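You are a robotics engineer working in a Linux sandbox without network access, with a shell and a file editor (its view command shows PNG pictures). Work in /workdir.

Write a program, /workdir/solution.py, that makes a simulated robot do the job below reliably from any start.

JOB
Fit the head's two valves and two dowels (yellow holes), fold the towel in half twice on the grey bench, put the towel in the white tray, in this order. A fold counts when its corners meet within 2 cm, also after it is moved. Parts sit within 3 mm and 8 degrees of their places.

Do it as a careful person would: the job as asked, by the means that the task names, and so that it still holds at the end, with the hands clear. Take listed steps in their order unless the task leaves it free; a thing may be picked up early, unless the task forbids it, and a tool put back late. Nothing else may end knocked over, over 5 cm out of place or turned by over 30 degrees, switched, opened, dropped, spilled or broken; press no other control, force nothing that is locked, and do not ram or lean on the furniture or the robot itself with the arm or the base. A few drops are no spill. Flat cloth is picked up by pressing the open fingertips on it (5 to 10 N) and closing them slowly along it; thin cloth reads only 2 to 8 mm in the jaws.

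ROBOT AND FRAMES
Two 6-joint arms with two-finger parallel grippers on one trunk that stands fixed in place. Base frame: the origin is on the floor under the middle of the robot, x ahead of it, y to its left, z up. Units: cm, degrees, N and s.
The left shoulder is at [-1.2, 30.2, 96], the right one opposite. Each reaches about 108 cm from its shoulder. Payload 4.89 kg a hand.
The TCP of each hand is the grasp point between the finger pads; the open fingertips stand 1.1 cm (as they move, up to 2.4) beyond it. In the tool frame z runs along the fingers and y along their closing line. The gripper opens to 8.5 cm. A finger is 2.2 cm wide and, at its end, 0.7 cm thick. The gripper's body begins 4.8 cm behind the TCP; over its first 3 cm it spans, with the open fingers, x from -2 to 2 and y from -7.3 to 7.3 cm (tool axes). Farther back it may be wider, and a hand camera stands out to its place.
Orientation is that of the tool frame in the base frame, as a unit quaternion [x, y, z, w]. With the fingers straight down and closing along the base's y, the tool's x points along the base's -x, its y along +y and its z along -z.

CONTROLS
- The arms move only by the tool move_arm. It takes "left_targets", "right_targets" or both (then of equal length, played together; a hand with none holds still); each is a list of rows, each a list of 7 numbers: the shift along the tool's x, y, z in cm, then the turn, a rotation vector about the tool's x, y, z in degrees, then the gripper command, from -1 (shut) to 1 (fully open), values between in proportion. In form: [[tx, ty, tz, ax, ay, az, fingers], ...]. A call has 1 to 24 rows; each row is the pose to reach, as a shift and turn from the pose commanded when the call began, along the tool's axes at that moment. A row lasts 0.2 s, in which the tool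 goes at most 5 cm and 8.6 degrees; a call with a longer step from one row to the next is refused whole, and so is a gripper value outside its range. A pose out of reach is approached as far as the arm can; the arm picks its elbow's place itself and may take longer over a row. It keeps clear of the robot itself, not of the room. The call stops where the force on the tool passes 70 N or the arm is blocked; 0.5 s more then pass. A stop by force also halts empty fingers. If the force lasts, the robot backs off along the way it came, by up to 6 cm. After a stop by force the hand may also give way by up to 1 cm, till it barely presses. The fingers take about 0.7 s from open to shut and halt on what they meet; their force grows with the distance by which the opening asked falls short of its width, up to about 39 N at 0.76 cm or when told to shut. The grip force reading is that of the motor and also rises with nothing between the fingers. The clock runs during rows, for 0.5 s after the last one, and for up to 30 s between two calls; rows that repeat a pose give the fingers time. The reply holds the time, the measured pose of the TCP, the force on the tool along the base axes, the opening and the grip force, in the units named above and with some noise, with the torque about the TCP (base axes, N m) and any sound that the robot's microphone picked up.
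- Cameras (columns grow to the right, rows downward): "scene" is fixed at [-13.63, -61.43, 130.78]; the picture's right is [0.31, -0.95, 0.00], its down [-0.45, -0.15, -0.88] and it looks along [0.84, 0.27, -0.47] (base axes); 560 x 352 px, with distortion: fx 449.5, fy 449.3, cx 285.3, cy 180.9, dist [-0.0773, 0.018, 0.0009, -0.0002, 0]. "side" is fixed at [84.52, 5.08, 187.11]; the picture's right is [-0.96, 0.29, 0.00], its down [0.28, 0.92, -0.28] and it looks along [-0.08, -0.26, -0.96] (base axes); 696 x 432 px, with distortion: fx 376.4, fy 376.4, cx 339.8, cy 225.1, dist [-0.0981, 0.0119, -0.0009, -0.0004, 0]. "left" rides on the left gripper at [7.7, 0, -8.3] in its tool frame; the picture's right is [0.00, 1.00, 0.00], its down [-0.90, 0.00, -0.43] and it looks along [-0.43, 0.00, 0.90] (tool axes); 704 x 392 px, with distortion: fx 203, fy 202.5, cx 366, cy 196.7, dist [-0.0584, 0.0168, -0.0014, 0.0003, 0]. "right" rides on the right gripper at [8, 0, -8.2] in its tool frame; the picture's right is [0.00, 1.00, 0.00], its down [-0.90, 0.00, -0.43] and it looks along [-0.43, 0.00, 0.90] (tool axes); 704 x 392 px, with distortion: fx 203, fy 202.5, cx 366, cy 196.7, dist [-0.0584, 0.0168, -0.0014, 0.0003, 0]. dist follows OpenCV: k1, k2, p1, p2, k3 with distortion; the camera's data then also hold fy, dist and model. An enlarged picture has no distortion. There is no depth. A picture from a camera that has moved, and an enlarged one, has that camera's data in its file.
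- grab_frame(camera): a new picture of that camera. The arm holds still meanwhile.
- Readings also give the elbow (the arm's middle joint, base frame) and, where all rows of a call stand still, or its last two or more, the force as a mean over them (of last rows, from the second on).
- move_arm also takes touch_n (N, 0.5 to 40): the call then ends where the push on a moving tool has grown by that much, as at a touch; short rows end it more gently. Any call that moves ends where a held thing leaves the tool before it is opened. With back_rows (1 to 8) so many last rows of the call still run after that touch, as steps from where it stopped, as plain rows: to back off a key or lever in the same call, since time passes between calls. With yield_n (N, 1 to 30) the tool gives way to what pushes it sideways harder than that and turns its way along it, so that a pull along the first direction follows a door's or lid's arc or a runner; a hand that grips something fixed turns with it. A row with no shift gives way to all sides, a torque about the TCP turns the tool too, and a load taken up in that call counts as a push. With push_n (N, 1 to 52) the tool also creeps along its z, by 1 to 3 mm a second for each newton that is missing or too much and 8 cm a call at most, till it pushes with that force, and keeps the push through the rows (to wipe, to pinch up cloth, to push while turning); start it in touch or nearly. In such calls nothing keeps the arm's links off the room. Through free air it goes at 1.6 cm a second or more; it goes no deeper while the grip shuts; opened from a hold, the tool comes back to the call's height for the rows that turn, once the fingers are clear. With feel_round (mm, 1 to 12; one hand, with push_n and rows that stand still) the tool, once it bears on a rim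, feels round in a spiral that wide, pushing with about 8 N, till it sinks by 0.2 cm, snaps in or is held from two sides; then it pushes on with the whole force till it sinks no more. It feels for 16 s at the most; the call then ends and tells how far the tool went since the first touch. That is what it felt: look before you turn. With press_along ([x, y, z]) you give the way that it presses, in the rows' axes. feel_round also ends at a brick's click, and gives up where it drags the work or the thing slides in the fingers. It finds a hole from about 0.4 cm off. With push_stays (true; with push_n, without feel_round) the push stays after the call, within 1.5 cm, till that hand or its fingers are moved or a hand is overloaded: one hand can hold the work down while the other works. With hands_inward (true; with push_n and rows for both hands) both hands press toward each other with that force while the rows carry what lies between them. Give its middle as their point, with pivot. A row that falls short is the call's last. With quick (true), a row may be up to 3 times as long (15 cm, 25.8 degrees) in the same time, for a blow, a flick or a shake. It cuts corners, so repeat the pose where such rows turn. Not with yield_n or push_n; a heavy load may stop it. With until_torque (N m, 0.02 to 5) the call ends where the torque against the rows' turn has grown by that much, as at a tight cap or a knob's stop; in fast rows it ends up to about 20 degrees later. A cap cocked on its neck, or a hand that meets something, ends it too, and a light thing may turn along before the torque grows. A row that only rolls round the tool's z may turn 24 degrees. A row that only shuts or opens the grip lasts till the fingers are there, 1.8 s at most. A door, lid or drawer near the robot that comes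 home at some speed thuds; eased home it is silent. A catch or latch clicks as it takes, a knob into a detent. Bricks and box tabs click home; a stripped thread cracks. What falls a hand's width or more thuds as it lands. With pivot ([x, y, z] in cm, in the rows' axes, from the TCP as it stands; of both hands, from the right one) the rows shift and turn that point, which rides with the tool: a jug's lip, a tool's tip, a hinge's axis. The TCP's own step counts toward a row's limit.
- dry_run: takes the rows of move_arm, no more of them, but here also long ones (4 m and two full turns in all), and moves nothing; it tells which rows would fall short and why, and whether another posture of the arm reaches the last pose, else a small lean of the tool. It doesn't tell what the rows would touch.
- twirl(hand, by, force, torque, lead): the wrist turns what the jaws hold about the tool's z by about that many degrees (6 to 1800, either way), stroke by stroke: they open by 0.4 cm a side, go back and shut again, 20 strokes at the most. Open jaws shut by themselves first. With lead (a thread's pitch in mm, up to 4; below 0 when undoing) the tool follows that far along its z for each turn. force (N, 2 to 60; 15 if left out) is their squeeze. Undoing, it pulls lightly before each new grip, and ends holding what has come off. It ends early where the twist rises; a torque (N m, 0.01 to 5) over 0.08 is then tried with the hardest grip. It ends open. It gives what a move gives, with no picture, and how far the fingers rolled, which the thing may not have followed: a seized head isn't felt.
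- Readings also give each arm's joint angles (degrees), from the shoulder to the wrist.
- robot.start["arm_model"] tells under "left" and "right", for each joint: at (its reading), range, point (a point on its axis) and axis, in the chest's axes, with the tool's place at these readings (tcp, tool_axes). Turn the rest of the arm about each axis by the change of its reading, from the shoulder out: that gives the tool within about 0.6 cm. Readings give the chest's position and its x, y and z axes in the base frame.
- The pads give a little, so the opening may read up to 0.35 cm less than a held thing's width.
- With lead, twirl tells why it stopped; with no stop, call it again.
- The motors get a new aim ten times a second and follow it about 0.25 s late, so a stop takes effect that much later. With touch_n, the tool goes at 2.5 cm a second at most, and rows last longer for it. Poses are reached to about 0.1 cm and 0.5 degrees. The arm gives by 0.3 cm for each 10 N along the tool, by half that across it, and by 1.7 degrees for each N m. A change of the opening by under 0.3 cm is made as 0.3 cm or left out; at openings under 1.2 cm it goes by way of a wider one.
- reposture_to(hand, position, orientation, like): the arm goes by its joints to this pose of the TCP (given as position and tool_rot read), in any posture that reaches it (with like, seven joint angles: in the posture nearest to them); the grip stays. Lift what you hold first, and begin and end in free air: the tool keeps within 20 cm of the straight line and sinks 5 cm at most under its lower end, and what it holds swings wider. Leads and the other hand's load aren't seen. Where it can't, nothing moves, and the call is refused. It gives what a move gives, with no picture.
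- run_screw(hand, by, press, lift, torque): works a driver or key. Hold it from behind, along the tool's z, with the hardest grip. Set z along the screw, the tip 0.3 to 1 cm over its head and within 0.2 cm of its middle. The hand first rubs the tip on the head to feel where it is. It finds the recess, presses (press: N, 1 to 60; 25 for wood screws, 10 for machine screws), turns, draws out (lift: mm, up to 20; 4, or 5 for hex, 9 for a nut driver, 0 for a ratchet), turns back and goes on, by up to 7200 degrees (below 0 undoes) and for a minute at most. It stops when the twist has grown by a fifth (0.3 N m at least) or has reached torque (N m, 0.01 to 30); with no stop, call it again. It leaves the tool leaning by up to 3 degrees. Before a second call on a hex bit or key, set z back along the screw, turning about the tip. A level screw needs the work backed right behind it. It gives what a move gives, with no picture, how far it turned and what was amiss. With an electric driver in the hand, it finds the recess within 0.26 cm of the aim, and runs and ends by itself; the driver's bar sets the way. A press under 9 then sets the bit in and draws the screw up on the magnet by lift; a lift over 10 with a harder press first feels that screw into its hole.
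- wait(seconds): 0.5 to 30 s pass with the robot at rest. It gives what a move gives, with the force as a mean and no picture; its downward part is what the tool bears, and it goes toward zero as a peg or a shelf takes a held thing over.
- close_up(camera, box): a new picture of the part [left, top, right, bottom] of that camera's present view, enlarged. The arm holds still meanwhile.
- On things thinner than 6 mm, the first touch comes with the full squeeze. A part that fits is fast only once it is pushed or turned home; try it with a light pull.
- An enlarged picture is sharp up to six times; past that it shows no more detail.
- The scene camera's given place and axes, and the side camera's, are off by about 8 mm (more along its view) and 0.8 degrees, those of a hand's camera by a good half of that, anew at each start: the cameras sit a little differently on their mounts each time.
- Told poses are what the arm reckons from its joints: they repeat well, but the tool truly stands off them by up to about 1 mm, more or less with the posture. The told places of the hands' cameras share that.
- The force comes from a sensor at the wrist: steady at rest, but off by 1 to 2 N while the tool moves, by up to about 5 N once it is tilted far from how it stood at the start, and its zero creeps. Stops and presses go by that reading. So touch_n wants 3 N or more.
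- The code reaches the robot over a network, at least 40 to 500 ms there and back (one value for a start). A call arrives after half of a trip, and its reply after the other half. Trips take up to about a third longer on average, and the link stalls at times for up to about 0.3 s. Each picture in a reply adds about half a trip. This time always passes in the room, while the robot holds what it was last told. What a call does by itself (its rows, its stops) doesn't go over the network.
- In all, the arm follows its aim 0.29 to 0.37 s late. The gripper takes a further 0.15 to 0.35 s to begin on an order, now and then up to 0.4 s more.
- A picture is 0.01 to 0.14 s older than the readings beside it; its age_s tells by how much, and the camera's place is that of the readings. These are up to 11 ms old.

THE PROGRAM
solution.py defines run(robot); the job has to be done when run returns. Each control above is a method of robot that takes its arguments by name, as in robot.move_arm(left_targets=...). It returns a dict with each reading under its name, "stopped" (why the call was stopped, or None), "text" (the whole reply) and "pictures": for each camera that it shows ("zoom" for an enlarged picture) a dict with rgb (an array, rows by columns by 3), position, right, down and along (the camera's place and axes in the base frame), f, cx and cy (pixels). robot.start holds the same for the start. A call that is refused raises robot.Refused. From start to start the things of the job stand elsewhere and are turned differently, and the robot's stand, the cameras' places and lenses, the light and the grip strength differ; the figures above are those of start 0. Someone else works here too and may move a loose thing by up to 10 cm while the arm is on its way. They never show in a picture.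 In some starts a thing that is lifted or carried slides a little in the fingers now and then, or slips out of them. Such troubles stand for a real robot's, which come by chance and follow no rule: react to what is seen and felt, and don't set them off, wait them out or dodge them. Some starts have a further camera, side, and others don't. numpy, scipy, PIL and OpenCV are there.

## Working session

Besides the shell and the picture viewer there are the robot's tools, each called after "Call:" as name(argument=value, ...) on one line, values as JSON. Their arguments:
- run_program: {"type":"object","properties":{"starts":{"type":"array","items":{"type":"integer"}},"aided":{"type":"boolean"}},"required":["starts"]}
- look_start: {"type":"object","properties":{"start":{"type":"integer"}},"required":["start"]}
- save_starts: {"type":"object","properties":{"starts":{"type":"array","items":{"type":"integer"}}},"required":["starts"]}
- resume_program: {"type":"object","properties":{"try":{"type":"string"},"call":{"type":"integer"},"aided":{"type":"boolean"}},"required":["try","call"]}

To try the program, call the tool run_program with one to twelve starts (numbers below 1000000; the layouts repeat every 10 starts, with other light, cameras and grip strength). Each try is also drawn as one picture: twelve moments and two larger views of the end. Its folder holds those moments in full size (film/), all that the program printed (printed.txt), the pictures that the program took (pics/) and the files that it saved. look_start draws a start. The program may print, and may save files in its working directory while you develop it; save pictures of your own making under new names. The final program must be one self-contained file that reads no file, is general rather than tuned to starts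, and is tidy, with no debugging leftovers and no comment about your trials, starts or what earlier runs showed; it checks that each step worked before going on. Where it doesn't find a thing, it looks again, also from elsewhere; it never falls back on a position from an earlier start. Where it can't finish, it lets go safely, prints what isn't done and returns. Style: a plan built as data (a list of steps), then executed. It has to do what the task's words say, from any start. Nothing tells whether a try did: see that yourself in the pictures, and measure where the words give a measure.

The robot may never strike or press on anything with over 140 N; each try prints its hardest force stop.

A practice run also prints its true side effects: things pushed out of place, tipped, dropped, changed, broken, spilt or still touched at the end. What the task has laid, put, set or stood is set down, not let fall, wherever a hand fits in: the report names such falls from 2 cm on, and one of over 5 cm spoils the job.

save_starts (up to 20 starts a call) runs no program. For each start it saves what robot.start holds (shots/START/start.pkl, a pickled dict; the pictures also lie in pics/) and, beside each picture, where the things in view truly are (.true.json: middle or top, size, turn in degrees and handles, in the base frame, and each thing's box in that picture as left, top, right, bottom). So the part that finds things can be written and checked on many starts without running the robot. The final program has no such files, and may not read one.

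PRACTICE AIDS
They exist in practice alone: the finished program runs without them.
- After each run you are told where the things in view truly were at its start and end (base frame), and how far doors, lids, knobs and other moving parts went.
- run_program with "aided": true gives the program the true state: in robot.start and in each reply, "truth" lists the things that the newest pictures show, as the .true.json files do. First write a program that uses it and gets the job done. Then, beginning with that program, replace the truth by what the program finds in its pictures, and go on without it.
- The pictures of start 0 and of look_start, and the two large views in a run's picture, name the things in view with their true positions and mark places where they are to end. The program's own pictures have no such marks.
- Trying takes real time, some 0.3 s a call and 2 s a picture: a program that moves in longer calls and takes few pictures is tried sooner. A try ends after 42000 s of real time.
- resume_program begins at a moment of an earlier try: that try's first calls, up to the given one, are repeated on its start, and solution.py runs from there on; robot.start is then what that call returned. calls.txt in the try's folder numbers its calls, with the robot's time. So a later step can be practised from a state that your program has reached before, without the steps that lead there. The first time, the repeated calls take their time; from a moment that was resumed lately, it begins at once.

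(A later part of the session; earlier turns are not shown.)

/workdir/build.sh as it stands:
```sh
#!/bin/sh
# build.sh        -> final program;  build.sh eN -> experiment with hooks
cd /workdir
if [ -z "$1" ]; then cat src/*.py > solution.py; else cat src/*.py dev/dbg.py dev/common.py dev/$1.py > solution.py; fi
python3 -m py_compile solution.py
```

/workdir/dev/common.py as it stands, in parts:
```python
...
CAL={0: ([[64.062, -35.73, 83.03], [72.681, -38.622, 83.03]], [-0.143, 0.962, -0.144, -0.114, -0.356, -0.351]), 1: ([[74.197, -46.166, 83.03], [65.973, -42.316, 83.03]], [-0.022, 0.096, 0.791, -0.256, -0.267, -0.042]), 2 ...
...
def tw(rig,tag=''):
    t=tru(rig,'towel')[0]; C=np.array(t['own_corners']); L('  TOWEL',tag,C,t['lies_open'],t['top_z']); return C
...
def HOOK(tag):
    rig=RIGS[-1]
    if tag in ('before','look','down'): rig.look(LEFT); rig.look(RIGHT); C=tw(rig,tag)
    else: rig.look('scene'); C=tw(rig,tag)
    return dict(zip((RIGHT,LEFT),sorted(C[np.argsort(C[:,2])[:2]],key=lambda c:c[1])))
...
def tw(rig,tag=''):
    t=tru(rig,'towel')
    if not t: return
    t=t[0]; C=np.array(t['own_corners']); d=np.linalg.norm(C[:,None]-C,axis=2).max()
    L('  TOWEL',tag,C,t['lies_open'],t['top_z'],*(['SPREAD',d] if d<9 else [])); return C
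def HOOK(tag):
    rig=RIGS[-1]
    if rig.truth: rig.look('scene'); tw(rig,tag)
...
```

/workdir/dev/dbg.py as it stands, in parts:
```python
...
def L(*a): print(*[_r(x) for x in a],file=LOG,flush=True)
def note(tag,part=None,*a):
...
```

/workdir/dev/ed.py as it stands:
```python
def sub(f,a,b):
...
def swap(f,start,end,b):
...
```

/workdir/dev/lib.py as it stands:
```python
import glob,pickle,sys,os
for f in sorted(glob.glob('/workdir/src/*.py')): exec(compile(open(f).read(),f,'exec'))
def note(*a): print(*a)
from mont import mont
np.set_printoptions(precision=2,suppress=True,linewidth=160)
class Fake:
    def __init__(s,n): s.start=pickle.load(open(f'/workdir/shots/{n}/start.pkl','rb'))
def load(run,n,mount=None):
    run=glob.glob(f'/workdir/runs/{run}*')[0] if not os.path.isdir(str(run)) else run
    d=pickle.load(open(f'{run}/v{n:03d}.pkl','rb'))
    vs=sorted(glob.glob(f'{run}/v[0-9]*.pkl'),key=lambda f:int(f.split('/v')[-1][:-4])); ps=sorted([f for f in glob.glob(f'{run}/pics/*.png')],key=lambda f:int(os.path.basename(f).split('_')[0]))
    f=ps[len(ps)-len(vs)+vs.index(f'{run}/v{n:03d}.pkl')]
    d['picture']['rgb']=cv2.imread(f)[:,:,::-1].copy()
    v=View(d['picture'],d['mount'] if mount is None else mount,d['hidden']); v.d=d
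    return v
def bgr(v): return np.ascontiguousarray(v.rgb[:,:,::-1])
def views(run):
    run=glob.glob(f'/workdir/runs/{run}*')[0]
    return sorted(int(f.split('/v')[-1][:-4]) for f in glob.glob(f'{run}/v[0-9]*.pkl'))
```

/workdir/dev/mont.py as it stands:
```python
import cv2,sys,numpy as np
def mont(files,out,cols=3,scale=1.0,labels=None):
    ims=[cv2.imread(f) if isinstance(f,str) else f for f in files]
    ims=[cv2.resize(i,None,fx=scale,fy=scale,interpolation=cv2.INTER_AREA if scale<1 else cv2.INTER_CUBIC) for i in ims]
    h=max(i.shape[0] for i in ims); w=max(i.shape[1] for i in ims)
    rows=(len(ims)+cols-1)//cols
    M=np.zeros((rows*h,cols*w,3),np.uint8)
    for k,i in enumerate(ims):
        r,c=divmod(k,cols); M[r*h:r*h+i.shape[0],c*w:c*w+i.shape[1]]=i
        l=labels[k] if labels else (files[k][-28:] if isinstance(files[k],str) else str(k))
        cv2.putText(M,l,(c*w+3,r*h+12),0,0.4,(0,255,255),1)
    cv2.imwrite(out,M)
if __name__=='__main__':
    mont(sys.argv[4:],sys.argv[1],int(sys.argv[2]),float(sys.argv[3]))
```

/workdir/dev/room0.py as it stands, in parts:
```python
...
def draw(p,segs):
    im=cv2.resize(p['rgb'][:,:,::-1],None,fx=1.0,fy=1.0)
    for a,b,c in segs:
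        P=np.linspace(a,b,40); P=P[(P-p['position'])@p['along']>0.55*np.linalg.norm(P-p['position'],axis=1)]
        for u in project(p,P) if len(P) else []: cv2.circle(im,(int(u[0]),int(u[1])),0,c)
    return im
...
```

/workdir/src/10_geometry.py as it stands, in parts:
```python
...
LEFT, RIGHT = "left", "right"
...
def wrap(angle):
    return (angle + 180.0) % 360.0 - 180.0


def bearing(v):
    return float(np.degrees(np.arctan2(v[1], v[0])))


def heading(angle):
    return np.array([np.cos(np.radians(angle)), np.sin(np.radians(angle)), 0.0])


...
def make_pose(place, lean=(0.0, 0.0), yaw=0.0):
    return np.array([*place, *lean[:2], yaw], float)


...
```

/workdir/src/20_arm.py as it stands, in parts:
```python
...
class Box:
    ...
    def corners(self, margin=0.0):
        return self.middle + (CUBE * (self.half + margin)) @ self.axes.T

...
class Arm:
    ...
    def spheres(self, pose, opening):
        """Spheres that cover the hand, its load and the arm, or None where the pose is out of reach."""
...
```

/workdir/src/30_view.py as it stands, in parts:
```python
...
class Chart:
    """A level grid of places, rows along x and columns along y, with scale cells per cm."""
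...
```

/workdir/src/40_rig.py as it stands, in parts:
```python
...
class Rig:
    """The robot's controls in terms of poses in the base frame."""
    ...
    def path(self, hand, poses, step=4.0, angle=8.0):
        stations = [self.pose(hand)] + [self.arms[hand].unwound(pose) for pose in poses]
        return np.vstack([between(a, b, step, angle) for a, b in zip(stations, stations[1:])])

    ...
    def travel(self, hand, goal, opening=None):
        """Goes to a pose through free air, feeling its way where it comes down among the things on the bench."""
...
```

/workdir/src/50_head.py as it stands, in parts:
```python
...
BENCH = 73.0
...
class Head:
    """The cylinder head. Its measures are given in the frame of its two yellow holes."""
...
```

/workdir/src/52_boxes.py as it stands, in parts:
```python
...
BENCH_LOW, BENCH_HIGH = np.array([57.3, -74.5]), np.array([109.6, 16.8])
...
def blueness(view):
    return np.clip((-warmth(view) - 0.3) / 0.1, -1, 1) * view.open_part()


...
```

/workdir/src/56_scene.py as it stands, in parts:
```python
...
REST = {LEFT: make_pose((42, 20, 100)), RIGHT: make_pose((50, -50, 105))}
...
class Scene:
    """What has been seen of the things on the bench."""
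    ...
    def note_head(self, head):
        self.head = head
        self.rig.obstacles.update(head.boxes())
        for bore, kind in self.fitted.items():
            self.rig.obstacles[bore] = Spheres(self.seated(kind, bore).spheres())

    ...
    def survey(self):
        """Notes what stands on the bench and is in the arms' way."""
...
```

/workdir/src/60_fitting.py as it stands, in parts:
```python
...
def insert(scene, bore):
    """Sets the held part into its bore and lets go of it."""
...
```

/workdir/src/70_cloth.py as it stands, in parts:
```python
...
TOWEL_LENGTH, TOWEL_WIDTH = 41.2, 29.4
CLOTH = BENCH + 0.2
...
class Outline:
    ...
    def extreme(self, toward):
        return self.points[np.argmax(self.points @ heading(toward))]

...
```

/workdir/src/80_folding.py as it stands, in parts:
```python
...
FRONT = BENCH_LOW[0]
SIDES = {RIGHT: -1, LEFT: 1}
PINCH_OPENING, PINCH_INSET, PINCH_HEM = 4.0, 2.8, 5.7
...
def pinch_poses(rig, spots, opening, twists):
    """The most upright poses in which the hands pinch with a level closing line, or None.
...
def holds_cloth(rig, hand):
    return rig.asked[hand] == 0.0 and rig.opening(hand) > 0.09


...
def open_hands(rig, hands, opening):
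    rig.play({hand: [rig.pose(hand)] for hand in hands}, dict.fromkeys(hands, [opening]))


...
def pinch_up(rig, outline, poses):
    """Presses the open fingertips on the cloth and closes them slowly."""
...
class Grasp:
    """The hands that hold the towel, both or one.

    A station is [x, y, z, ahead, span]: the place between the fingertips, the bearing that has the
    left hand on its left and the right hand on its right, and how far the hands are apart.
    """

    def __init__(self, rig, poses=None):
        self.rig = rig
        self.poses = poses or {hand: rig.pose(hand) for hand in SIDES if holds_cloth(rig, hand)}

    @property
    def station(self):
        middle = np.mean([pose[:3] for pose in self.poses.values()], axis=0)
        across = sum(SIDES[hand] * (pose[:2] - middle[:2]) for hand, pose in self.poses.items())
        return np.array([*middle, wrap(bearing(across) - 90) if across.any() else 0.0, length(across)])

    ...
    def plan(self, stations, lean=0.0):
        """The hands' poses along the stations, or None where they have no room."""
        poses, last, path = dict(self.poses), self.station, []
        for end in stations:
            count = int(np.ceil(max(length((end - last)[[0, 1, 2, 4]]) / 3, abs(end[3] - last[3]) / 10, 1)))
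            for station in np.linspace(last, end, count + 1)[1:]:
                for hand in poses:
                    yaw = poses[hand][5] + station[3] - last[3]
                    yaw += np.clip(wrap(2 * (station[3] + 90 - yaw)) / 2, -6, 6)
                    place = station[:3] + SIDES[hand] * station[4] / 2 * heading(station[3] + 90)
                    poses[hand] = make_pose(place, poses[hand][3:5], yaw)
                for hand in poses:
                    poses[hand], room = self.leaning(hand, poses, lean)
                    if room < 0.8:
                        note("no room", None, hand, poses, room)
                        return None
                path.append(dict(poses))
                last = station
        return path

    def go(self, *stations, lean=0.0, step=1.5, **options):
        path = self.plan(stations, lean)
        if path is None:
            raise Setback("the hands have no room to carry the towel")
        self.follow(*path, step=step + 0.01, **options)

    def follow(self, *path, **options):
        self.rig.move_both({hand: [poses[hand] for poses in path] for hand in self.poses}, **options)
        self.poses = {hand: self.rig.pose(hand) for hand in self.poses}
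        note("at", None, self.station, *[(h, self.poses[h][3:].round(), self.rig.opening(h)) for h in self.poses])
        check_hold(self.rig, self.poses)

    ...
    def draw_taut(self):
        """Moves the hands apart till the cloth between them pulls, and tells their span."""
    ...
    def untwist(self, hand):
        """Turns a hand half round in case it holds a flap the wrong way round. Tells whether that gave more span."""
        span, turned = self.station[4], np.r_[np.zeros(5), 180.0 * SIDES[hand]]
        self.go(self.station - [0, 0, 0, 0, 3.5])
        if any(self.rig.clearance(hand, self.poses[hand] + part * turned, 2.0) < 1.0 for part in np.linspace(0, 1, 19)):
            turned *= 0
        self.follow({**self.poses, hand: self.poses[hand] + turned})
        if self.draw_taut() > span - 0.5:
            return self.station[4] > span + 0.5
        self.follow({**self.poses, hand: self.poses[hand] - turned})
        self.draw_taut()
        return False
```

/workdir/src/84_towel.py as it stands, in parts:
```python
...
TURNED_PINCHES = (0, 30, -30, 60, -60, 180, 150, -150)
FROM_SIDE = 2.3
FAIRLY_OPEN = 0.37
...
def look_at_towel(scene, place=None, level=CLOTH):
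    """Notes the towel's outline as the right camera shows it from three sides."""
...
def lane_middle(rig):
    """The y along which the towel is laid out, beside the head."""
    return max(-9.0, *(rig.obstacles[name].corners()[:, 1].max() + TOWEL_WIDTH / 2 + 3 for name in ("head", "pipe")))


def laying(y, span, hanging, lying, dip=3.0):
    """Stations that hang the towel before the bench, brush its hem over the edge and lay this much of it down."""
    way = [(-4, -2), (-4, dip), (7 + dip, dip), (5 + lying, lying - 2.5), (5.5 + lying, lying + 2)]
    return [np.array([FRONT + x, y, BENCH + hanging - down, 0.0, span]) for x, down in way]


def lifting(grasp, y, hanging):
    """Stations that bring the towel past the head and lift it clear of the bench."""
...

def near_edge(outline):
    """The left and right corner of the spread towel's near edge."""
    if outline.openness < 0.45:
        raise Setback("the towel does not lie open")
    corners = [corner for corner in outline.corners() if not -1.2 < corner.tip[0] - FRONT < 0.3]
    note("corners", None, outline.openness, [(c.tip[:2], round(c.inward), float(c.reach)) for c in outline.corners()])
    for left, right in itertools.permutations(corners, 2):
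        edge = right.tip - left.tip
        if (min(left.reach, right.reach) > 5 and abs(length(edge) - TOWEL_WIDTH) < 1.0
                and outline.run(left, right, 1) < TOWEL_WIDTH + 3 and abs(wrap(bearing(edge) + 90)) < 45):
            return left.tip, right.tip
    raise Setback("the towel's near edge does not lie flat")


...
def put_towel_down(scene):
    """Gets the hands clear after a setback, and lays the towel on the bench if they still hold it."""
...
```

View /tmp/m.png

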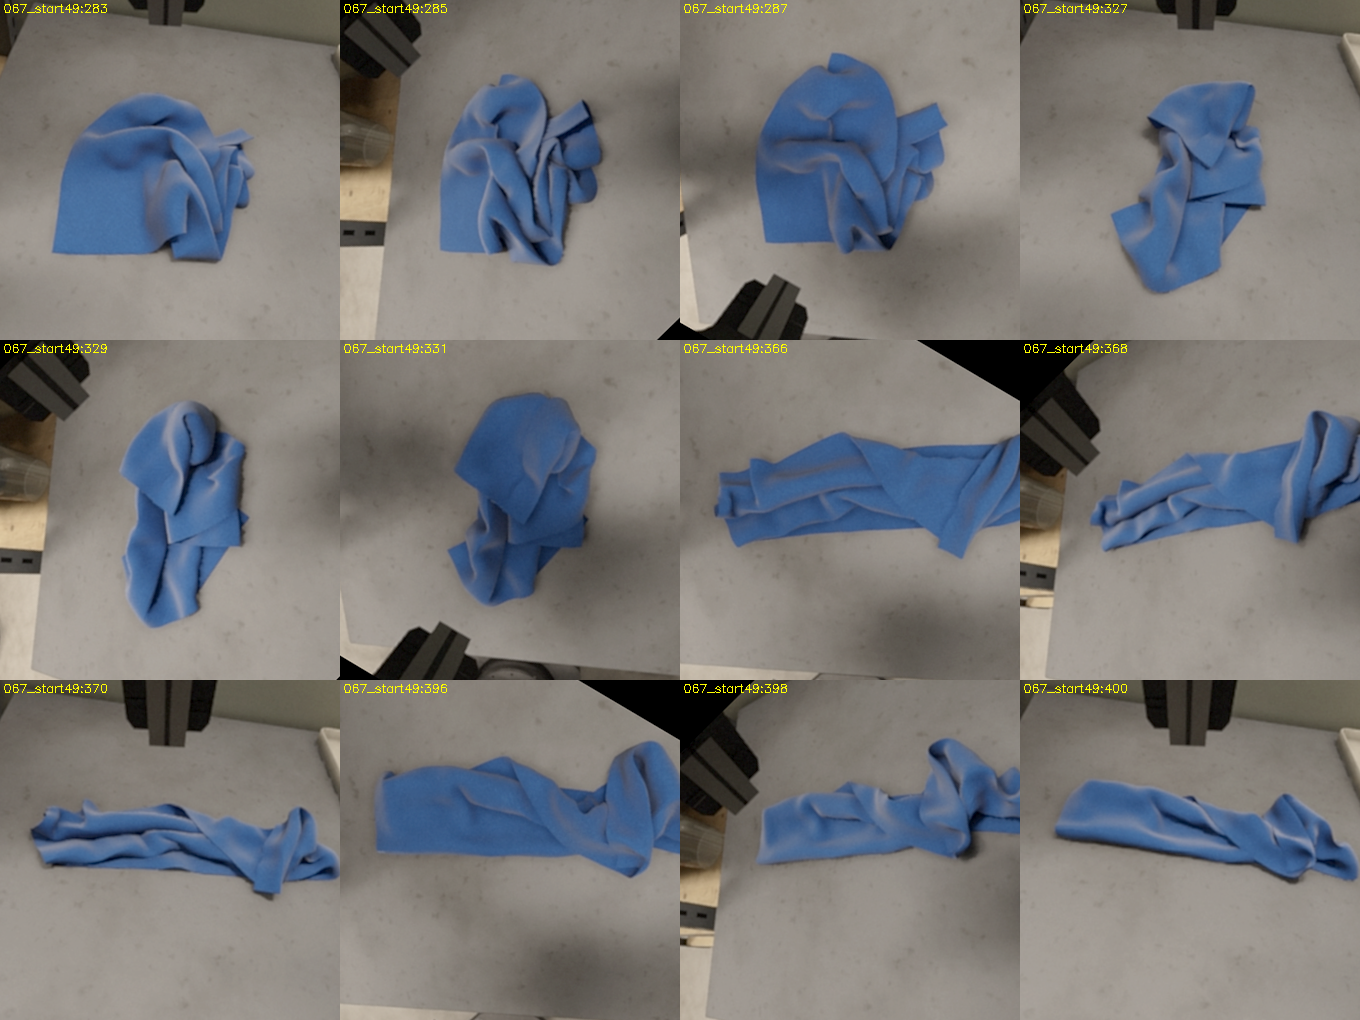

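```bash
cd /workdir
cat > dev/fake.py <<'E'
import sys; sys.path.insert(0,'/workdir/dev')
from lib import *
import lib
lib.note=lambda *a:None
_s=open('/workdir/dev/common.py').read()
for l in _s.split('\n'):
    if l.startswith(('CAL=','TRAYS=')): exec(l)
def fake_scene(n):
    rig=Rig(Fake(n)); scene=Scene(rig); scene.note_head(Head(np.array(CAL[n][0])))
    return scene
E
cat > /tmp/r1.py <<'E'
import sys; sys.path.insert(0,'/workdir/dev')
from fake import *
for n in (0,4,6,9):
    sc=fake_scene(n); rig=sc.rig; y=lane_middle(rig)
    print(n,'lane',round(y,1),[ (k,rig.obstacles[k].corners()[:,:2].min(0),rig.obstacles[k].corners()[:,:2].max(0)) for k in ('head','pipe')])
    for span in (14,25):
      for dy in (0,-3):
        out=[]
        for xe in (82,85,88,91,94,97,100):
            g=Grasp(rig,{RIGHT:make_pose((69,y-span/2,104),yaw=90),LEFT:make_pose((69,y+span/2,104),yaw=-90)})
            p=g.plan([np.r_[xe,y+dy,77,0,span],np.r_[xe,y+dy,84,0,span]])
            out.append((xe,None if p is None else (p[-4][LEFT][3:5].round().tolist(),p[-4][RIGHT][3:5].round().tolist())))
        print('  ',span,dy,out)
E
python3 /tmp/r1.py; sed -n 1,60p src/56_scene.py; cat src/20_arm.py | sed -n 60,134p
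```

```text
0 lane -6.5 [('head', array([ 55.97, -48.85]), array([ 80.68, -24.21])), ('pipe', array([ 70.74, -48.82]), array([ 76.09, -43.26]))]
   14 0 [(82, ([61.0, 5.0], [1.0, 0.0])), (85, ([71.0, 15.0], [-4.0, 0.0])), (88, ([63.0, 15.0], [-2.0, 0.0])), (91, ([66.0, 20.0], [-2.0, 7.0])), (94, ([65.0, 20.0], [3.0, 7.0])), (97, ([63.0, 25.0], [8.0, 12.0])), (100, ([68.0, 13.0], [20.0, 0.0]))]
   14 -3 [(82, ([59.0, 0.0], [1.0, 0.0])), (85, ([59.0, 5.0], [-4.0, 0.0])), (88, ([61.0, 10.0], [-2.0, 0.0])), (91, ([56.0, 15.0], [-7.0, 7.0])), (94, ([63.0, 15.0], [3.0, 7.0])), (97, ([58.0, 15.0], [8.0, 7.0])), (100, ([56.0, 10.0], [25.0, 2.0]))]
   25 0 [(82, ([54.0, 27.0], [0.0, 0.0])), (85, ([42.0, 37.0], [-5.0, 0.0])), (88, ([49.0, 37.0], [0.0, 0.0])), (91, ([48.0, 39.0], [-5.0, 0.0])), (94, ([48.0, 44.0], [0.0, 0.0])), (97, ([60.0, 32.0], [10.0, 0.0])), (100, None)]
   25 -3 [(82, ([44.0, 22.0], [-5.0, 0.0])), (85, ([44.0, 29.0], [0.0, 0.0])), (88, ([44.0, 29.0], [0.0, 0.0])), (91, ([46.0, 29.0], [0.0, 0.0])), (94, ([48.0, 34.0], [0.0, 0.0])), (97, ([58.0, 27.0], [5.0, 0.0])), (100, ([65.0, 20.0], [22.0, 0.0]))]
4 lane -3.8 [('head', array([ 57.86, -46.2 ]), array([ 81.3 , -22.91])), ('pipe', array([ 64.09, -26.9 ]), array([ 69.01, -21.49]))]
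   14 0 [(82, ([61.0, 10.0], [-4.0, 2.0])), (85, ([61.0, 20.0], [-9.0, 2.0])), (88, ([71.0, 25.0], [-4.0, 2.0])), (91, ([73.0, 25.0], [-2.0, 2.0])), (94, ([73.0, 30.0], [3.0, 7.0])), (97, ([62.0, 27.0], [10.0, 12.0])), (100, ([65.0, 20.0], [22.0, 0.0]))]
   14 -3 [(82, ([59.0, 10.0], [-4.0, 2.0])), (85, ([64.0, 15.0], [-4.0, 2.0])), (88, ([58.0, 15.0], [-7.0, 2.0])), (91, ([61.0, 20.0], [-5.0, 7.0])), (94, ([73.0, 20.0], [5.0, 2.0])), (97, ([65.0, 20.0], [10.0, 7.0])), (100, ([65.0, 15.0], [22.0, 2.0]))]
   25 0 [(82, ([54.0, 32.0], [0.0, 0.0])), (85, ([49.0, 42.0], [0.0, 0.0])), (88, ([44.0, 42.0], [-5.0, 0.0])), (91, ([51.0, 46.0], [0.0, 0.0])), (94, ([48.0, 49.0], [0.0, 5.0])), (97, ([58.0, 39.0], [10.0, 0.0])), (100, None)]
   25 -3 [(82, ([44.0, 29.0], [-17.0, 0.0])), (85, ([41.0, 32.0], [-5.0, 0.0])), (88, ([44.0, 34.0], [-10.0, 0.0])), (91, ([48.0, 37.0], [0.0, 0.0])), (94, ([46.0, 44.0], [0.0, 0.0])), (97, ([58.0, 32.0], [10.0, 0.0])), (100, None)]
6 lane -9.0 [('head', array([ 59.2 , -54.67]), array([ 80.73, -33.37])), ('pipe', array([ 71.86, -36.58]), array([ 76.23, -31.48]))]
   14 0 [(82, ([49.0, 5.0], [-4.0, 2.0])), (85, ([59.0, 10.0], [-4.0, 2.0])), (88, ([54.0, 10.0], [-4.0, 2.0])), (91, ([53.0, 10.0], [-2.0, 5.0])), (94, ([54.0, 15.0], [1.0, 10.0])), (97, ([63.0, 20.0], [8.0, 10.0])), (100, ([68.0, 8.0], [20.0, -2.0]))]
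   14 -3 [(82, ([49.0, 0.0], [-4.0, 2.0])), (85, ([44.0, 5.0], [-4.0, 2.0])), (88, ([44.0, 5.0], [-4.0, 2.0])), (91, ([49.0, 5.0], [-4.0, 2.0])), (94, ([51.0, 10.0], [-2.0, 5.0])), (97, ([54.0, 10.0], [6.0, 5.0])), (100, ([64.0, -2.0], [18.0, -2.0]))]
   25 0 [(82, ([44.0, 24.0], [0.0, 0.0])), (85, ([44.0, 27.0], [0.0, 0.0])), (88, ([46.0, 30.0], [0.0, 0.0])), (91, ([46.0, 32.0], [-5.0, 0.0])), (94, ([46.0, 37.0], [0.0, 0.0])), (97, ([55.0, 27.0], [5.0, 0.0])), (100, None)]
   25 -3 [(82, ([39.0, 20.0], [-5.0, -5.0])), (85, ([32.0, 20.0], [0.0, 0.0])), (88, ([34.0, 25.0], [-5.0, 5.0])), (91, ([46.0, 22.0], [0.0, 0.0])), (94, ([41.0, 27.0], [0.0, 0.0])), (97, ([51.0, 27.0], [5.0, 0.0])), (100, ([63.0, 15.0], [22.0, 0.0]))]
9 lane -9.0 [('head', array([ 57.95, -55.79]), array([ 81.55, -32.06])), ('pipe', array([ 58.14, -40.31]), array([ 63.59, -35.3 ]))]
   14 0 [(82, ([49.0, 5.0], [-4.0, 2.0])), (85, ([59.0, 10.0], [-4.0, 2.0])), (88, ([54.0, 10.0], [-4.0, 2.0])), (91, ([53.0, 10.0], [-2.0, 5.0])), (94, ([54.0, 15.0], [1.0, 10.0])), (97, ([63.0, 20.0], [8.0, 10.0])), (100, ([68.0, 8.0], [20.0, -2.0]))]
   14 -3 [(82, ([49.0, 0.0], [-4.0, 2.0])), (85, ([44.0, 5.0], [-4.0, 2.0])), (88, ([44.0, 5.0], [-4.0, 2.0])), (91, ([49.0, 5.0], [-4.0, 2.0])), (94, ([56.0, 10.0], [3.0, 5.0])), (97, ([54.0, 10.0], [6.0, 5.0])), (100, ([64.0, -2.0], [18.0, -2.0]))]
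   25 0 [(82, ([44.0, 24.0], [0.0, 0.0])), (85, ([44.0, 27.0], [0.0, 0.0])), (88, ([46.0, 30.0], [0.0, 0.0])), (91, ([46.0, 32.0], [-5.0, 0.0])), (94, ([46.0, 37.0], [0.0, 0.0])), (97, ([55.0, 27.0], [5.0, 0.0])), (100, None)]
   25 -3 [(82, ([34.0, 20.0], [0.0, 0.0])), (85, ([32.0, 20.0], [-5.0, 0.0])), (88, ([34.0, 25.0], [-5.0, 5.0])), (91, ([46.0, 22.0], [0.0, 0.0])), (94, ([41.0, 27.0], [0.0, 0.0])), (97, ([51.0, 27.0], [5.0, 0.0])), (100, ([65.0, 15.0], [22.0, 0.0]))]
# ---------------------------------------------------------------- the scene

ROOM = {"bench": Box.spanning((*BENCH_LOW, 0), (*BENCH_HIGH, BENCH)),
        "side wall": Box.spanning((-50, -100, 0), (130, -75, 250)),
        "back wall": Box.spanning((110, -100, 0), (130, 100, 250)),
        "shelf": Box.spanning((69.7, 20, 0), (115, 120, 200))}
REST = {LEFT: make_pose((42, 20, 100)), RIGHT: make_pose((50, -50, 105))}
LOOKOUTS = np.array([(58, -52, 104, 15, 0, 0), (66, -64, 100, 0, -18, 90), (88, -64, 100, 12, -18, 90),
                     (88, -38, 104, 12, 0, 0), (74, -22, 106, 10, 5, 0), (74, -52, 104, 0, -10, 0)], float)
RING_VIEWS = ((28, (25, 0), 0, (0, -0.2)), (20, (25, 0), 0, (0.6, -0.3)), (20, (25, 0), 0, (-0.6, -0.3)),
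              (20, (5, 15), 70, (0, -0.2)), (20, (5, -15), -70, (0, -0.2)), (19, (-8, 0), 0, (0, -0.45)))
PEGS = [(along, across, 3.8) for along in (-4.8, 4.8) for across in (-1.7, 1.7)]


class Scene:
    """What has been seen of the things on the bench."""

    def __init__(self, rig):
        self.rig, self.head, self.views = rig, None, []
        self.loose, self.fitted, self.in_fingers, self.misses = [], {}, None, 0
        self.towel, self.folds, self.facing, self.spreads = None, None, 180, 0
        rig.obstacles.update(ROOM)

    def held(self):
        """The part in the right hand, where it is now."""
        return self.in_fingers and self.in_fingers[0].carried(self.in_fingers[1], self.rig.pose(RIGHT))

    def note_held(self, part):
        pose = self.rig.pose(RIGHT)
        self.in_fingers = part and (part, pose)
        spheres = part.spheres() if part else np.zeros((0, 4))
        self.rig.arms[RIGHT].load = np.c_[(spheres[:, :3] - pose[:3]) @ axes_of(pose), spheres[:, 3]]

    def overview(self, pose):
        self.rig.travel(RIGHT, pose, opening=0.0)
        lens = self.rig.lens(RIGHT, pose)
        box = [*(lens.centre - [1.0, 0.9] * lens.focal), *(lens.centre + [1.0, 0.22] * lens.focal)]
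        reply = self.rig.call("close_up", camera=RIGHT, box=[max(int(v), 0) for v in box])
        return self.rig.view(RIGHT, reply["pictures"]["zoom"])

    def note_head(self, head):
        self.head = head
        self.rig.obstacles.update(head.boxes())
        for bore, kind in self.fitted.items():
            self.rig.obstacles[bore] = Spheres(self.seated(kind, bore).spheres())

    def seated(self, kind, bore):
        return Part(kind, self.head.mouth(bore) + (kind.length - kind.sunk) * UP, -UP)

    def calibrate(self):
        """Finds the head, and from several views of its rings how the right camera sits on its hand."""
        rig = self.rig
        pair = next(filter(None, (ring_pair(yellow_rings(self.overview(pose)), 1.0) for pose in LOOKOUTS)), None)
        if pair is None:
            raise Setback("the head's yellow holes are not to be seen")
        holes = np.array([centre for centre, _ in pair])
        middle, views = holes.mean(axis=0), []
        rig.obstacles["head"] = Box(middle - 5 * UP, (26, 26, 10))
        for distance, lean, yaw, off_axis in RING_VIEWS:
            pose = rig.facing(RIGHT, middle, distance, lean, yaw, off_axis)
        self.offset = (points[5] - points[0]) @ axes[1]
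        self.forearm_offset = (points[4] - points[0]) @ axes[1]
        self.upper = length(cross(points[3] - points[1], axes[1]))
        self.fore = length(points[4] - points[3])
        self.wrist = abs((points[6] - points[5]) @ axes[5])
        self.hand = abs((np.array(model["tcp"]) - points[5]) @ axes[6]) + TIP
        self.load = np.zeros((0, 4))

    def solve(self, pose):
        """Spheres that cover the arm's links, the roll of the last joint and the arm's bearing."""
        axes = axes_of(pose)
        centre = pose[:3] - self.hand * axes[:, 2] - self.base
        radius = length(centre[:2])
        if radius < 25:
            return None
        aim = bearing(centre) - np.degrees(np.arcsin(self.offset / radius))
        out, side = heading(aim), heading(aim + 90)
        link = cross(side, axes[:, 2])
        if length(link) < 0.35:
            return None
        link = unit(link)
        wrist = centre + self.wrist * link - self.offset * side
        span = length(wrist)
        if not 25 < span < self.upper + self.fore - 1.0:
            return None
        along = (self.upper ** 2 - self.fore ** 2 + span ** 2) / (2 * span)
        elbow = along * wrist / span + np.sqrt(self.upper ** 2 - along ** 2) * cross(wrist / span, side)
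        pitch = (np.arctan2((wrist - elbow) @ -UP, (wrist - elbow) @ out) + np.arctan2(link @ -UP, link @ -out))
        if link @ out > 0.5 or np.degrees(pitch) > 179:
            return None
        inward = np.sign(self.offset) * side
        spheres = [(*(p + self.forearm_offset * side), 5.0) for p in np.linspace(elbow, wrist, 8)]
        spheres += [(*(wrist - 0.5 * inward), 5.1), (*(wrist + 7 * inward), 5.0), (*elbow, 8.0)]
        spheres += [(*(centre + k * link), 5.3) for k in (5.0, self.wrist + 1.5)]
        spheres = np.array(spheres) + [*self.base, 0.0]
        roll = np.degrees(np.arctan2(link @ axes[:, 1], link @ axes[:, 0]))
        return spheres, roll, aim

    def unwound(self, pose):
        """The same pose, with the yaw that lies within the last joint's range."""
        solved = self.solve(pose)
        if solved is None:
            return pose
        near = solved[1] + solved[2]
        return np.r_[pose[:5], near + wrap(pose[5] - near)]

    def spheres(self, pose, opening):
        """Spheres that cover the hand, its load and the arm, or None where the pose is out of reach."""
        solved = self.solve(pose)
        if solved is None or abs(solved[1]) > 168 or abs(pose[5] - solved[1] - solved[2]) > 120:
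            return None
        hand = np.vstack([hand_spheres(round(opening, 1)), self.load])
        hand[:, :3] = pose[:3] + hand[:, :3] @ axes_of(pose).T
        return np.vstack([hand, solved[0]])

    def clearance(self, pose, opening, obstacles):
        """The least room to spare, of which parts far from the fingertips need more."""
        spheres = self.spheres(pose, opening)
        if spheres is None:
            return -100.0
        radii = spheres[:, 3] + np.minimum(0.025 * np.linalg.norm(spheres[:, :3] - pose[:3], axis=1), 0.6)
        return min(float((thing.distance(spheres[:, :3]) - radii).min()) for thing in obstacles)


class Spheres:
    """An obstacle that is made up of spheres."""

    def __init__(self, spheres):
        self.spheres = np.asarray(spheres, float)

    def distance(self, points):
        apart = np.linalg.norm(points[..., None, :] - self.spheres[:, :3], axis=-1)
        return (apart - self.spheres[:, 3]).min(axis=-1)
```

```bash
cd /workdir && cat dev/ed.py; cp -r src dev/src_ctx7; grep -n "Grasp\|lay_out" src/*.py | cut -c1-140; sed -n '/^296 /,/^303 /p' runs/067_start49/log.txt | cut -c1-220; grep -n "def blueness" -A14 src/*.py | cut -d- -f3-
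```

```text
def sub(f,a,b):
    f='/workdir/'+('' if '/' in f else 'src/')+f; s=open(f).read(); assert a in s,(f,a); open(f,'w').write(s.replace(a,b,1))
def swap(f,start,end,b):
    f='/workdir/'+('' if '/' in f else 'src/')+f; s=open(f).read(); i=s.index(start); j=s.index(end,i+1) if end else len(s); open(f,'w').write(s[:i]+b+s[j:])
src/80_folding.py:151:class Grasp:
src/84_towel.py:100:def lay_out(rig, hanging, lay_flat=False):
src/84_towel.py:102:    grasp, y = Grasp(rig), lane_middle(rig)
src/84_towel.py:169:        grasp = poses and Grasp(rig, poses)
src/84_towel.py:175:    lay_out(rig, hanging, outline.openness > FAIRLY_OPEN)
src/84_towel.py:261:    grasp, shape, earlier = Grasp(rig), SHAPES[folds], 0.0
src/84_towel.py:368:        lay_out(rig, TOWEL_LENGTH - 2.0)
296 568s pinched ['right', 73.09, [-0.6, -0.7, 7.3], 0.12] ['left', 73.39, [-0.3, 0.4, 9.1], 0.36]
298 576s at [65.33, -9.05, 112.54, 0.33, 17.73] ['right', [-3.0, 3.0, 90.0], 0.12] ['left', [12.0, -5.0, -90.0], 0.28]
   [300] stopped in row 14 (right hand): the held thing left the tool; the commanded pose is now the measured one {}
300 581s at [65.34, -9.06, 112.54, 0.14, 22.66] ['right', [2.0, -2.0, 90.0], 0.0] ['left', [12.0, 0.0, -90.0], 0.28]
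300 581s SETBACK Setback('the right hand has lost the towel') 
303 589s at [65.26, -8.99, 121.68, 0.0, 0.0] ['left', [12.0, 0.0, -90.0], 0.28]
src/52_boxes.py:19:def blueness(view):
    return np.clip((-warmth(view) - 0.3) / 0.1, -1, 1) * view.open_part()


def whiteness(view):
    shade, free = np.log(view.smooth(0.7).min(axis=2) + 3), view.open_part()
    chart = Chart(BENCH_LOW, BENCH_HIGH, 1)
    on_bench = chart.draw(view, shade, BENCH)[chart.draw(view, free * (np.abs(warmth(view)) < 0.4), BENCH) > 0.99]
    if len(on_bench) < 50:
        return 0 * free
    return np.clip((shade - np.float32(np.percentile(on_bench, 45)) - 0.25) / 0.1, -1, 1) * free


def find_box(views, likeness, size):
    """The box of this size on the bench whose outline best encloses what looks like it, or None."""
```

```bash
cd /workdir && cat > dev/p1.py <<'E'
from ed import *
sub('80_folding.py','''    def __init__(self, rig, poses=None):
        self.rig = rig
        self.poses = poses or {hand: rig.pose(hand) for hand in SIDES if holds_cloth(rig, hand)}
''','''    def __init__(self, rig, poses=None, spots=None):
        self.rig, self.yaws = rig, {}
        self.poses = poses or {hand: rig.pose(hand) for hand in SIDES if holds_cloth(rig, hand)}
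        for hand, pose in self.poses.items():
            outward = spots[hand][1] if spots else self.station[3] + 90 * SIDES[hand]
            self.yaws[hand] = 90 * SIDES[hand] * (1 if abs(wrap(pose[5] - outward)) < 90 else -1)
''')
sub('80_folding.py','''left hand on its left and the right hand on its right, and how far the hands are apart.
''','''left hand on its left and the right hand on its right, and how far the hands are apart.
    The hands turn to the yaws, from that bearing, at which the cloth between them is not twisted.
''')
sub('80_folding.py','np.clip(wrap(2 * (station[3] + 90 - yaw)) / 2, -6, 6)','np.clip(wrap(station[3] + self.yaws[hand] - yaw), -7, 7)')
sub('80_folding.py','''        self.follow({**self.poses, hand: self.poses[hand] + turned})
        if self.draw_taut() > span - 0.5:
            return self.station[4] > span + 0.5
        self.follow({**self.poses, hand: self.poses[hand] - turned})
        self.draw_taut()
        return False
''','''        for way in (1, -1):
            self.follow({**self.poses, hand: self.poses[hand] + way * turned})
            self.yaws[hand] += way * turned[5]
            if self.draw_taut() > span - 0.5:
                break
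        return self.station[4] > span + 0.5 and way == 1
''')
swap('84_towel.py','def lay_out(','def near_edge(','''def hem_is_caught(grasp):
    """Whether the cameras of both hands show cloth over the bench's front edge."""
    if len(grasp.poses) < 2:
        return False
    chart = Chart((FRONT - 1.0, BENCH_LOW[1]), (FRONT + 0.5, BENCH_HIGH[1]), 4)
    blue = [chart.draw(view, blueness(view), CLOTH) for view in map(grasp.rig.look, SIDES)]
    note("hem", None, (np.min(blue, axis=0) > 0.1).sum() / 16)
    tw(grasp.rig)
    return (np.min(blue, axis=0) > 0.1).sum() > chart.scale ** 2


def lay_out(grasp, hanging, lay_flat=False):
    """Lifts the towel, draws it taut between the hands, trails it onto the bench and lets go of it."""
    y = lane_middle(grasp.rig)
    if len(grasp.poses) == 1:
        hanging = np.hypot(TOWEL_LENGTH - PINCH_HEM, TOWEL_WIDTH - FROM_SIDE)
    grasp.go(*lifting(grasp, y, hanging), step=2)
    span = grasp.station[4]
    if len(grasp.poses) == 2 and grasp.draw_taut() > span + 1.6 and lay_flat:
        any(grasp.untwist(hand) for hand in SIDES)
    HOOK("hanging")
    grasp.go(*laying(y, max(grasp.station[4] - 0.5, 0.0), hanging, 18, 5.0)[:3])
    for _ in range(4):
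        if not hem_is_caught(grasp):
            break
        grasp.go(grasp.station + [1.5, 0, 1.0, 0, 0], step=0.7)
    for far in np.arange(FRONT + 37, FRONT + 20, -4):
        end = grasp.station + min(far - grasp.station[0], grasp.station[2] - BENCH - 4.5) * np.array([1, 0, -1, 0, 0])
        way = [end, np.r_[end[:2], BENCH + 4.5, end[3:]]]
        if grasp.plan([*way, way[-1] + [0, 0, 8, 0, 0]]):
            break
    grasp.go(*way)
    open_hands(grasp.rig, grasp.poses, 4.0)
    grasp.go(grasp.station + [0, 0, 8, 0, 0])


''')
sub('84_towel.py','grasp = poses and Grasp(rig, poses)','grasp = poses and Grasp(rig, poses, spots)')
sub('84_towel.py','lay_out(rig, hanging, outline.openness > FAIRLY_OPEN)\n    look_at_towel(scene, (72.0, y))','lay_out(Grasp(rig, spots=spots), hanging, outline.openness > FAIRLY_OPEN)\n    look_at_towel(scene, (78.0, y))')
sub('84_towel.py','lay_out(rig, TOWEL_LENGTH - 2.0)','lay_out(Grasp(rig), TOWEL_LENGTH - 2.0)')
E
python3 dev/p1.py
cat > dev/e44.py <<'E'
# ropes: one-hand hangs from the near tip
def run(robot):
    scene=Scene(Rig(robot)); rig=scene.rig; rig.travel(LEFT,REST[LEFT]); scene.survey()
    o=look_at_towel(scene,rig.obstacles['towel'].middle)
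    for name in ("loose","towel"): rig.obstacles.pop(name,None)
    y=lane_middle(rig)
    for k in range(6):
        if k==0: c=o.corners()[0]; tip,inw=c.tip,c.inward
        else:
            tip=o.extreme(180); near=o.points[np.linalg.norm(o.points-tip,axis=1)<7]; inw=bearing(near.mean(0)-tip)
        spots={RIGHT:(tip+3.2*heading(inw),inw+90)}
        poses=pinch_poses(rig,spots,PINCH_OPENING,TURNED_PINCHES); L('spots',spots,poses)
        try:
            pinch_up(rig,o,poses); lay_out(Grasp(rig,spots=spots),35.5)
        except Setback as e:
            L('SETBACK',e); put_towel_down(scene)
        o=look_at_towel(scene,(78,y)); corners(rig,o)
E
./build.sh e44 && echo ok
```

```text
ok
```

Call:
run_program(starts=[50], aided=true)

```text
start 50: the program crashed; ended at 107 s after 53 calls; force stops 0; side effects: shop towel is still touched; picture: runs/068_start50/film.png
truly, at the start (base frame, cm): scraped cylinder head middle [69.5, -38.2, 78.0], turned -144.0 degrees; big lapped valve middle [66.7, -69.8, 73.8], turned 112.0 degrees; small lapped valve middle [75.7, -69.7, 73.7], turned 166.0 degrees; dowel sleeve middle [63.4, -57.9, 77.6], turned -94.0 degrees; dowel sleeve middle [63.1, -61.3, 77.6], turned -94.0 degrees; towel middle [84.3, -5.0, 74.8], its own corners [[82.3, -8.0, 73.1], [85.6, -15.5, 75.6], [96.4, -8.4, 73.1], [78.0, 8.6, 73.1]], 30% lying open; grey bench top [83.4, -28.8, 73.0], turned -90.0 degrees; white tray top [96.5, -58.4, 73.4], turned -89.0 degrees; valve block middle [68.0, -59.9, 75.2], turned -94.0 degrees
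truly, at the end (base frame, cm): scraped cylinder head middle [69.5, -38.2, 78.0], turned -144.0 degrees; big lapped valve middle [66.7, -69.8, 73.8], turned 112.0 degrees; small lapped valve middle [75.7, -69.7, 73.7], turned 166.0 degrees; dowel sleeve middle [63.4, -57.9, 77.6], turned -94.0 degrees; dowel sleeve middle [63.1, -61.3, 77.6], turned -94.0 degrees; towel middle [68.6, -7.4, 92.0], its own corners [[67.1, -9.2, 79.8], [64.4, -12.2, 73.1], [70.6, -8.2, 87.2], [69.3, -5.3, 112.9]], 15% lying open; grey bench top [83.4, -28.8, 73.0], turned -90.0 degrees; white tray top [96.5, -58.4, 73.4], turned -89.0 degrees
Traceback (most recent call last):
  File "solution.py", line 2352, in run
    pinch_up(rig,o,poses); lay_out(Grasp(rig,spots=spots),35.5)
                           ~~~~~~~^^^^^^^^^^^^^^^^^^^^^^^^^^^^^
  File "solution.py", line 1928, in lay_out
    grasp.go(*way)
    ~~~~~~~~^^^^^^
  File "solution.py", line 1761, in go
    raise Setback("the hands have no room to carry the towel")
<run_path>.Setback: the hands have no room to carry the towel

During handling of the above exception, another exception occurred:

Traceback (most recent call last):
  File "solution.py", line 2354, in run
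    L('SETBACK',e); put_towel_down(scene)
                    ~~~~~~~~~~~~~~^^^^^^^
  File "solution.py", line 2177, in put_towel_down
    lay_out(Grasp(rig), TOWEL_LENGTH - 2.0)
    ~~~~~~~^^^^^^^^^^^^^^^^^^^^^^^^^^^^^^^^
  File "solution.py", line 1928, in lay_out
    grasp.go(*way)
    ~~~~~~~~^^^^^^
  File "solution.py", line 1761, in go
    raise Setback("the hands have no room to carry the towel")
<run_path>.Setback: the hands have no room to carry the towel
```

```bash
cd /workdir && tail -22 runs/068_start50/log.txt | cut -c1-220
```

```text
39 64s still 0.0 236.41
41 70s pressed ['right', 73.14, [-1.8, -1.1, 8.2]]
42 77s pinched ['right', 73.14, [0.0, -1.0, 8.2], 0.25]
44 87s at [65.23, -6.73, 121.65, 0.0, 0.0] ['right', [-36.0, 74.0, -216.0], 0.25]
  TOWEL hanging [[61.2, -7.4, 88.8], [65.3, -8.8, 77.4], [66.4, -7.6, 95.7], [64.9, -5.3, 121.7]] 0.14 124.5
47 95s at [69.32, -6.57, 112.75, 0.0, 0.0] ['right', [-32.0, 94.0, -253.0], 0.25]
47 95s no room right {'right': [73.49, -6.57, 108.58, -31.84, 94.29, -267.39]} -100.0
47 95s no room right {'right': [73.52, -6.57, 108.55, -31.84, 94.29, -267.39]} -100.0
47 95s no room right {'right': [73.1, -6.57, 108.97, -31.84, 94.29, -267.39]} -100.0
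47 95s no room right {'right': [73.03, -6.57, 109.04, -31.84, 94.29, -267.39]} -100.0
47 95s no room right {'right': [72.91, -6.57, 109.16, -31.84, 94.29, -267.39]} -100.0
47 95s no room right {'right': [72.91, -6.57, 109.16, -31.84, 94.29, -267.39]} -100.0
SETBACK the hands have no room to carry the towel
50 100s at [65.29, -6.6, 121.7, 0.0, 0.0] ['right', [-32.0, 94.0, -253.0], 0.25]
  TOWEL hanging [[61.6, -8.9, 88.9], [63.0, -8.1, 77.8], [66.5, -8.0, 96.3], [65.2, -5.2, 121.9]] 0.14 124.0
53 107s at [69.3, -6.65, 112.69, 0.0, 0.0] ['right', [-30.0, 94.0, -254.0], 0.25]
53 107s no room right {'right': [73.46, -6.65, 108.53, -29.82, 94.34, -267.99]} -100.0
53 107s no room right {'right': [73.5, -6.65, 108.49, -29.82, 94.34, -267.99]} -100.0
53 107s no room right {'right': [74.96, -6.65, 107.02, -29.82, 94.34, -262.99]} -100.0
53 107s no room right {'right': [74.87, -6.65, 107.12, -29.82, 94.34, -262.99]} -100.0
53 107s no room right {'right': [74.7, -6.65, 107.29, -29.82, 94.34, -262.99]} -100.0
53 107s no room right {'right': [74.7, -6.65, 107.29, -29.82, 94.34, -262.99]} -100.0
```

```bash
cd /workdir && cat > dev/p1.py <<'E'
from ed import *
sub('80_folding.py','''                    yaw = poses[hand][5] + station[3] - last[3]
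                    yaw += np.clip(wrap(station[3] + self.yaws[hand] - yaw), -7, 7)
                    place = station[:3] + SIDES[hand] * station[4] / 2 * heading(station[3] + 90)
                    poses[hand] = make_pose(place, poses[hand][3:5], yaw)
''','''                    place = station[:3] + SIDES[hand] * station[4] / 2 * heading(station[3] + 90)
                    pose = poses[hand] = make_pose(place, poses[hand][3:5], poses[hand][5] + station[3] - last[3])
                    by = np.clip(wrap(station[3] + self.yaws[hand] - pose[5]), -7, 7)
                    if self.rig.arms[hand].spheres(np.r_[pose[:5], pose[5] + 3 * by], 2.0) is not None:
                        pose[5] += by
''')
sub('80_folding.py','''            outward = spots[hand][1] if spots else self.station[3] + 90 * SIDES[hand]
''','''            outward = spots[hand][1] if len(spots) == 2 else self.station[3] + 90 * SIDES[hand]
''')
sub('80_folding.py','poses=None, spots=None','poses=None, spots=()')
E
python3 dev/p1.py; ./build.sh e44 && echo ok
```

```text
ok
```

Call:
run_program(starts=[50], aided=true)

```text
start 50: the program ran to its end; ended at 433 s after 171 calls; force stops 0; side effects: none; picture: runs/069_start50/film.png
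truly, at the start (base frame, cm): scraped cylinder head middle [69.5, -38.2, 78.0], turned -144.0 degrees; big lapped valve middle [66.7, -69.8, 73.8], turned 112.0 degrees; small lapped valve middle [75.7, -69.7, 73.7], turned 166.0 degrees; dowel sleeve middle [63.4, -57.9, 77.6], turned -94.0 degrees; dowel sleeve middle [63.1, -61.3, 77.6], turned -94.0 degrees; towel middle [84.3, -5.0, 74.8], its own corners [[82.3, -8.0, 73.1], [85.6, -15.5, 75.6], [96.4, -8.4, 73.1], [78.0, 8.6, 73.1]], 30% lying open; grey bench top [83.4, -28.8, 73.0], turned -90.0 degrees; white tray top [96.5, -58.4, 73.4], turned -89.0 degrees; valve block middle [68.0, -59.9, 75.2], turned -94.0 degrees
truly, at the end (base frame, cm): scraped cylinder head middle [69.5, -38.2, 78.0], turned -144.0 degrees; big lapped valve middle [66.7, -69.8, 73.8], turned 112.0 degrees; small lapped valve middle [75.7, -69.7, 73.7], turned 166.0 degrees; dowel sleeve middle [63.4, -57.9, 77.6], turned -94.0 degrees; dowel sleeve middle [63.1, -61.3, 77.6], turned -94.0 degrees; towel middle [83.4, -7.0, 74.6], its own corners [[83.0, -7.4, 77.2], [95.6, -0.2, 73.1], [67.0, -6.0, 73.5], [72.0, -12.3, 73.2]], 24% lying open; grey bench top [83.4, -28.8, 73.0], turned -90.0 degrees; white tray top [96.5, -58.4, 73.4], turned -89.0 degrees; duct tape middle [88.4, 35.6, 112.1], turned -91.0 degrees
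```

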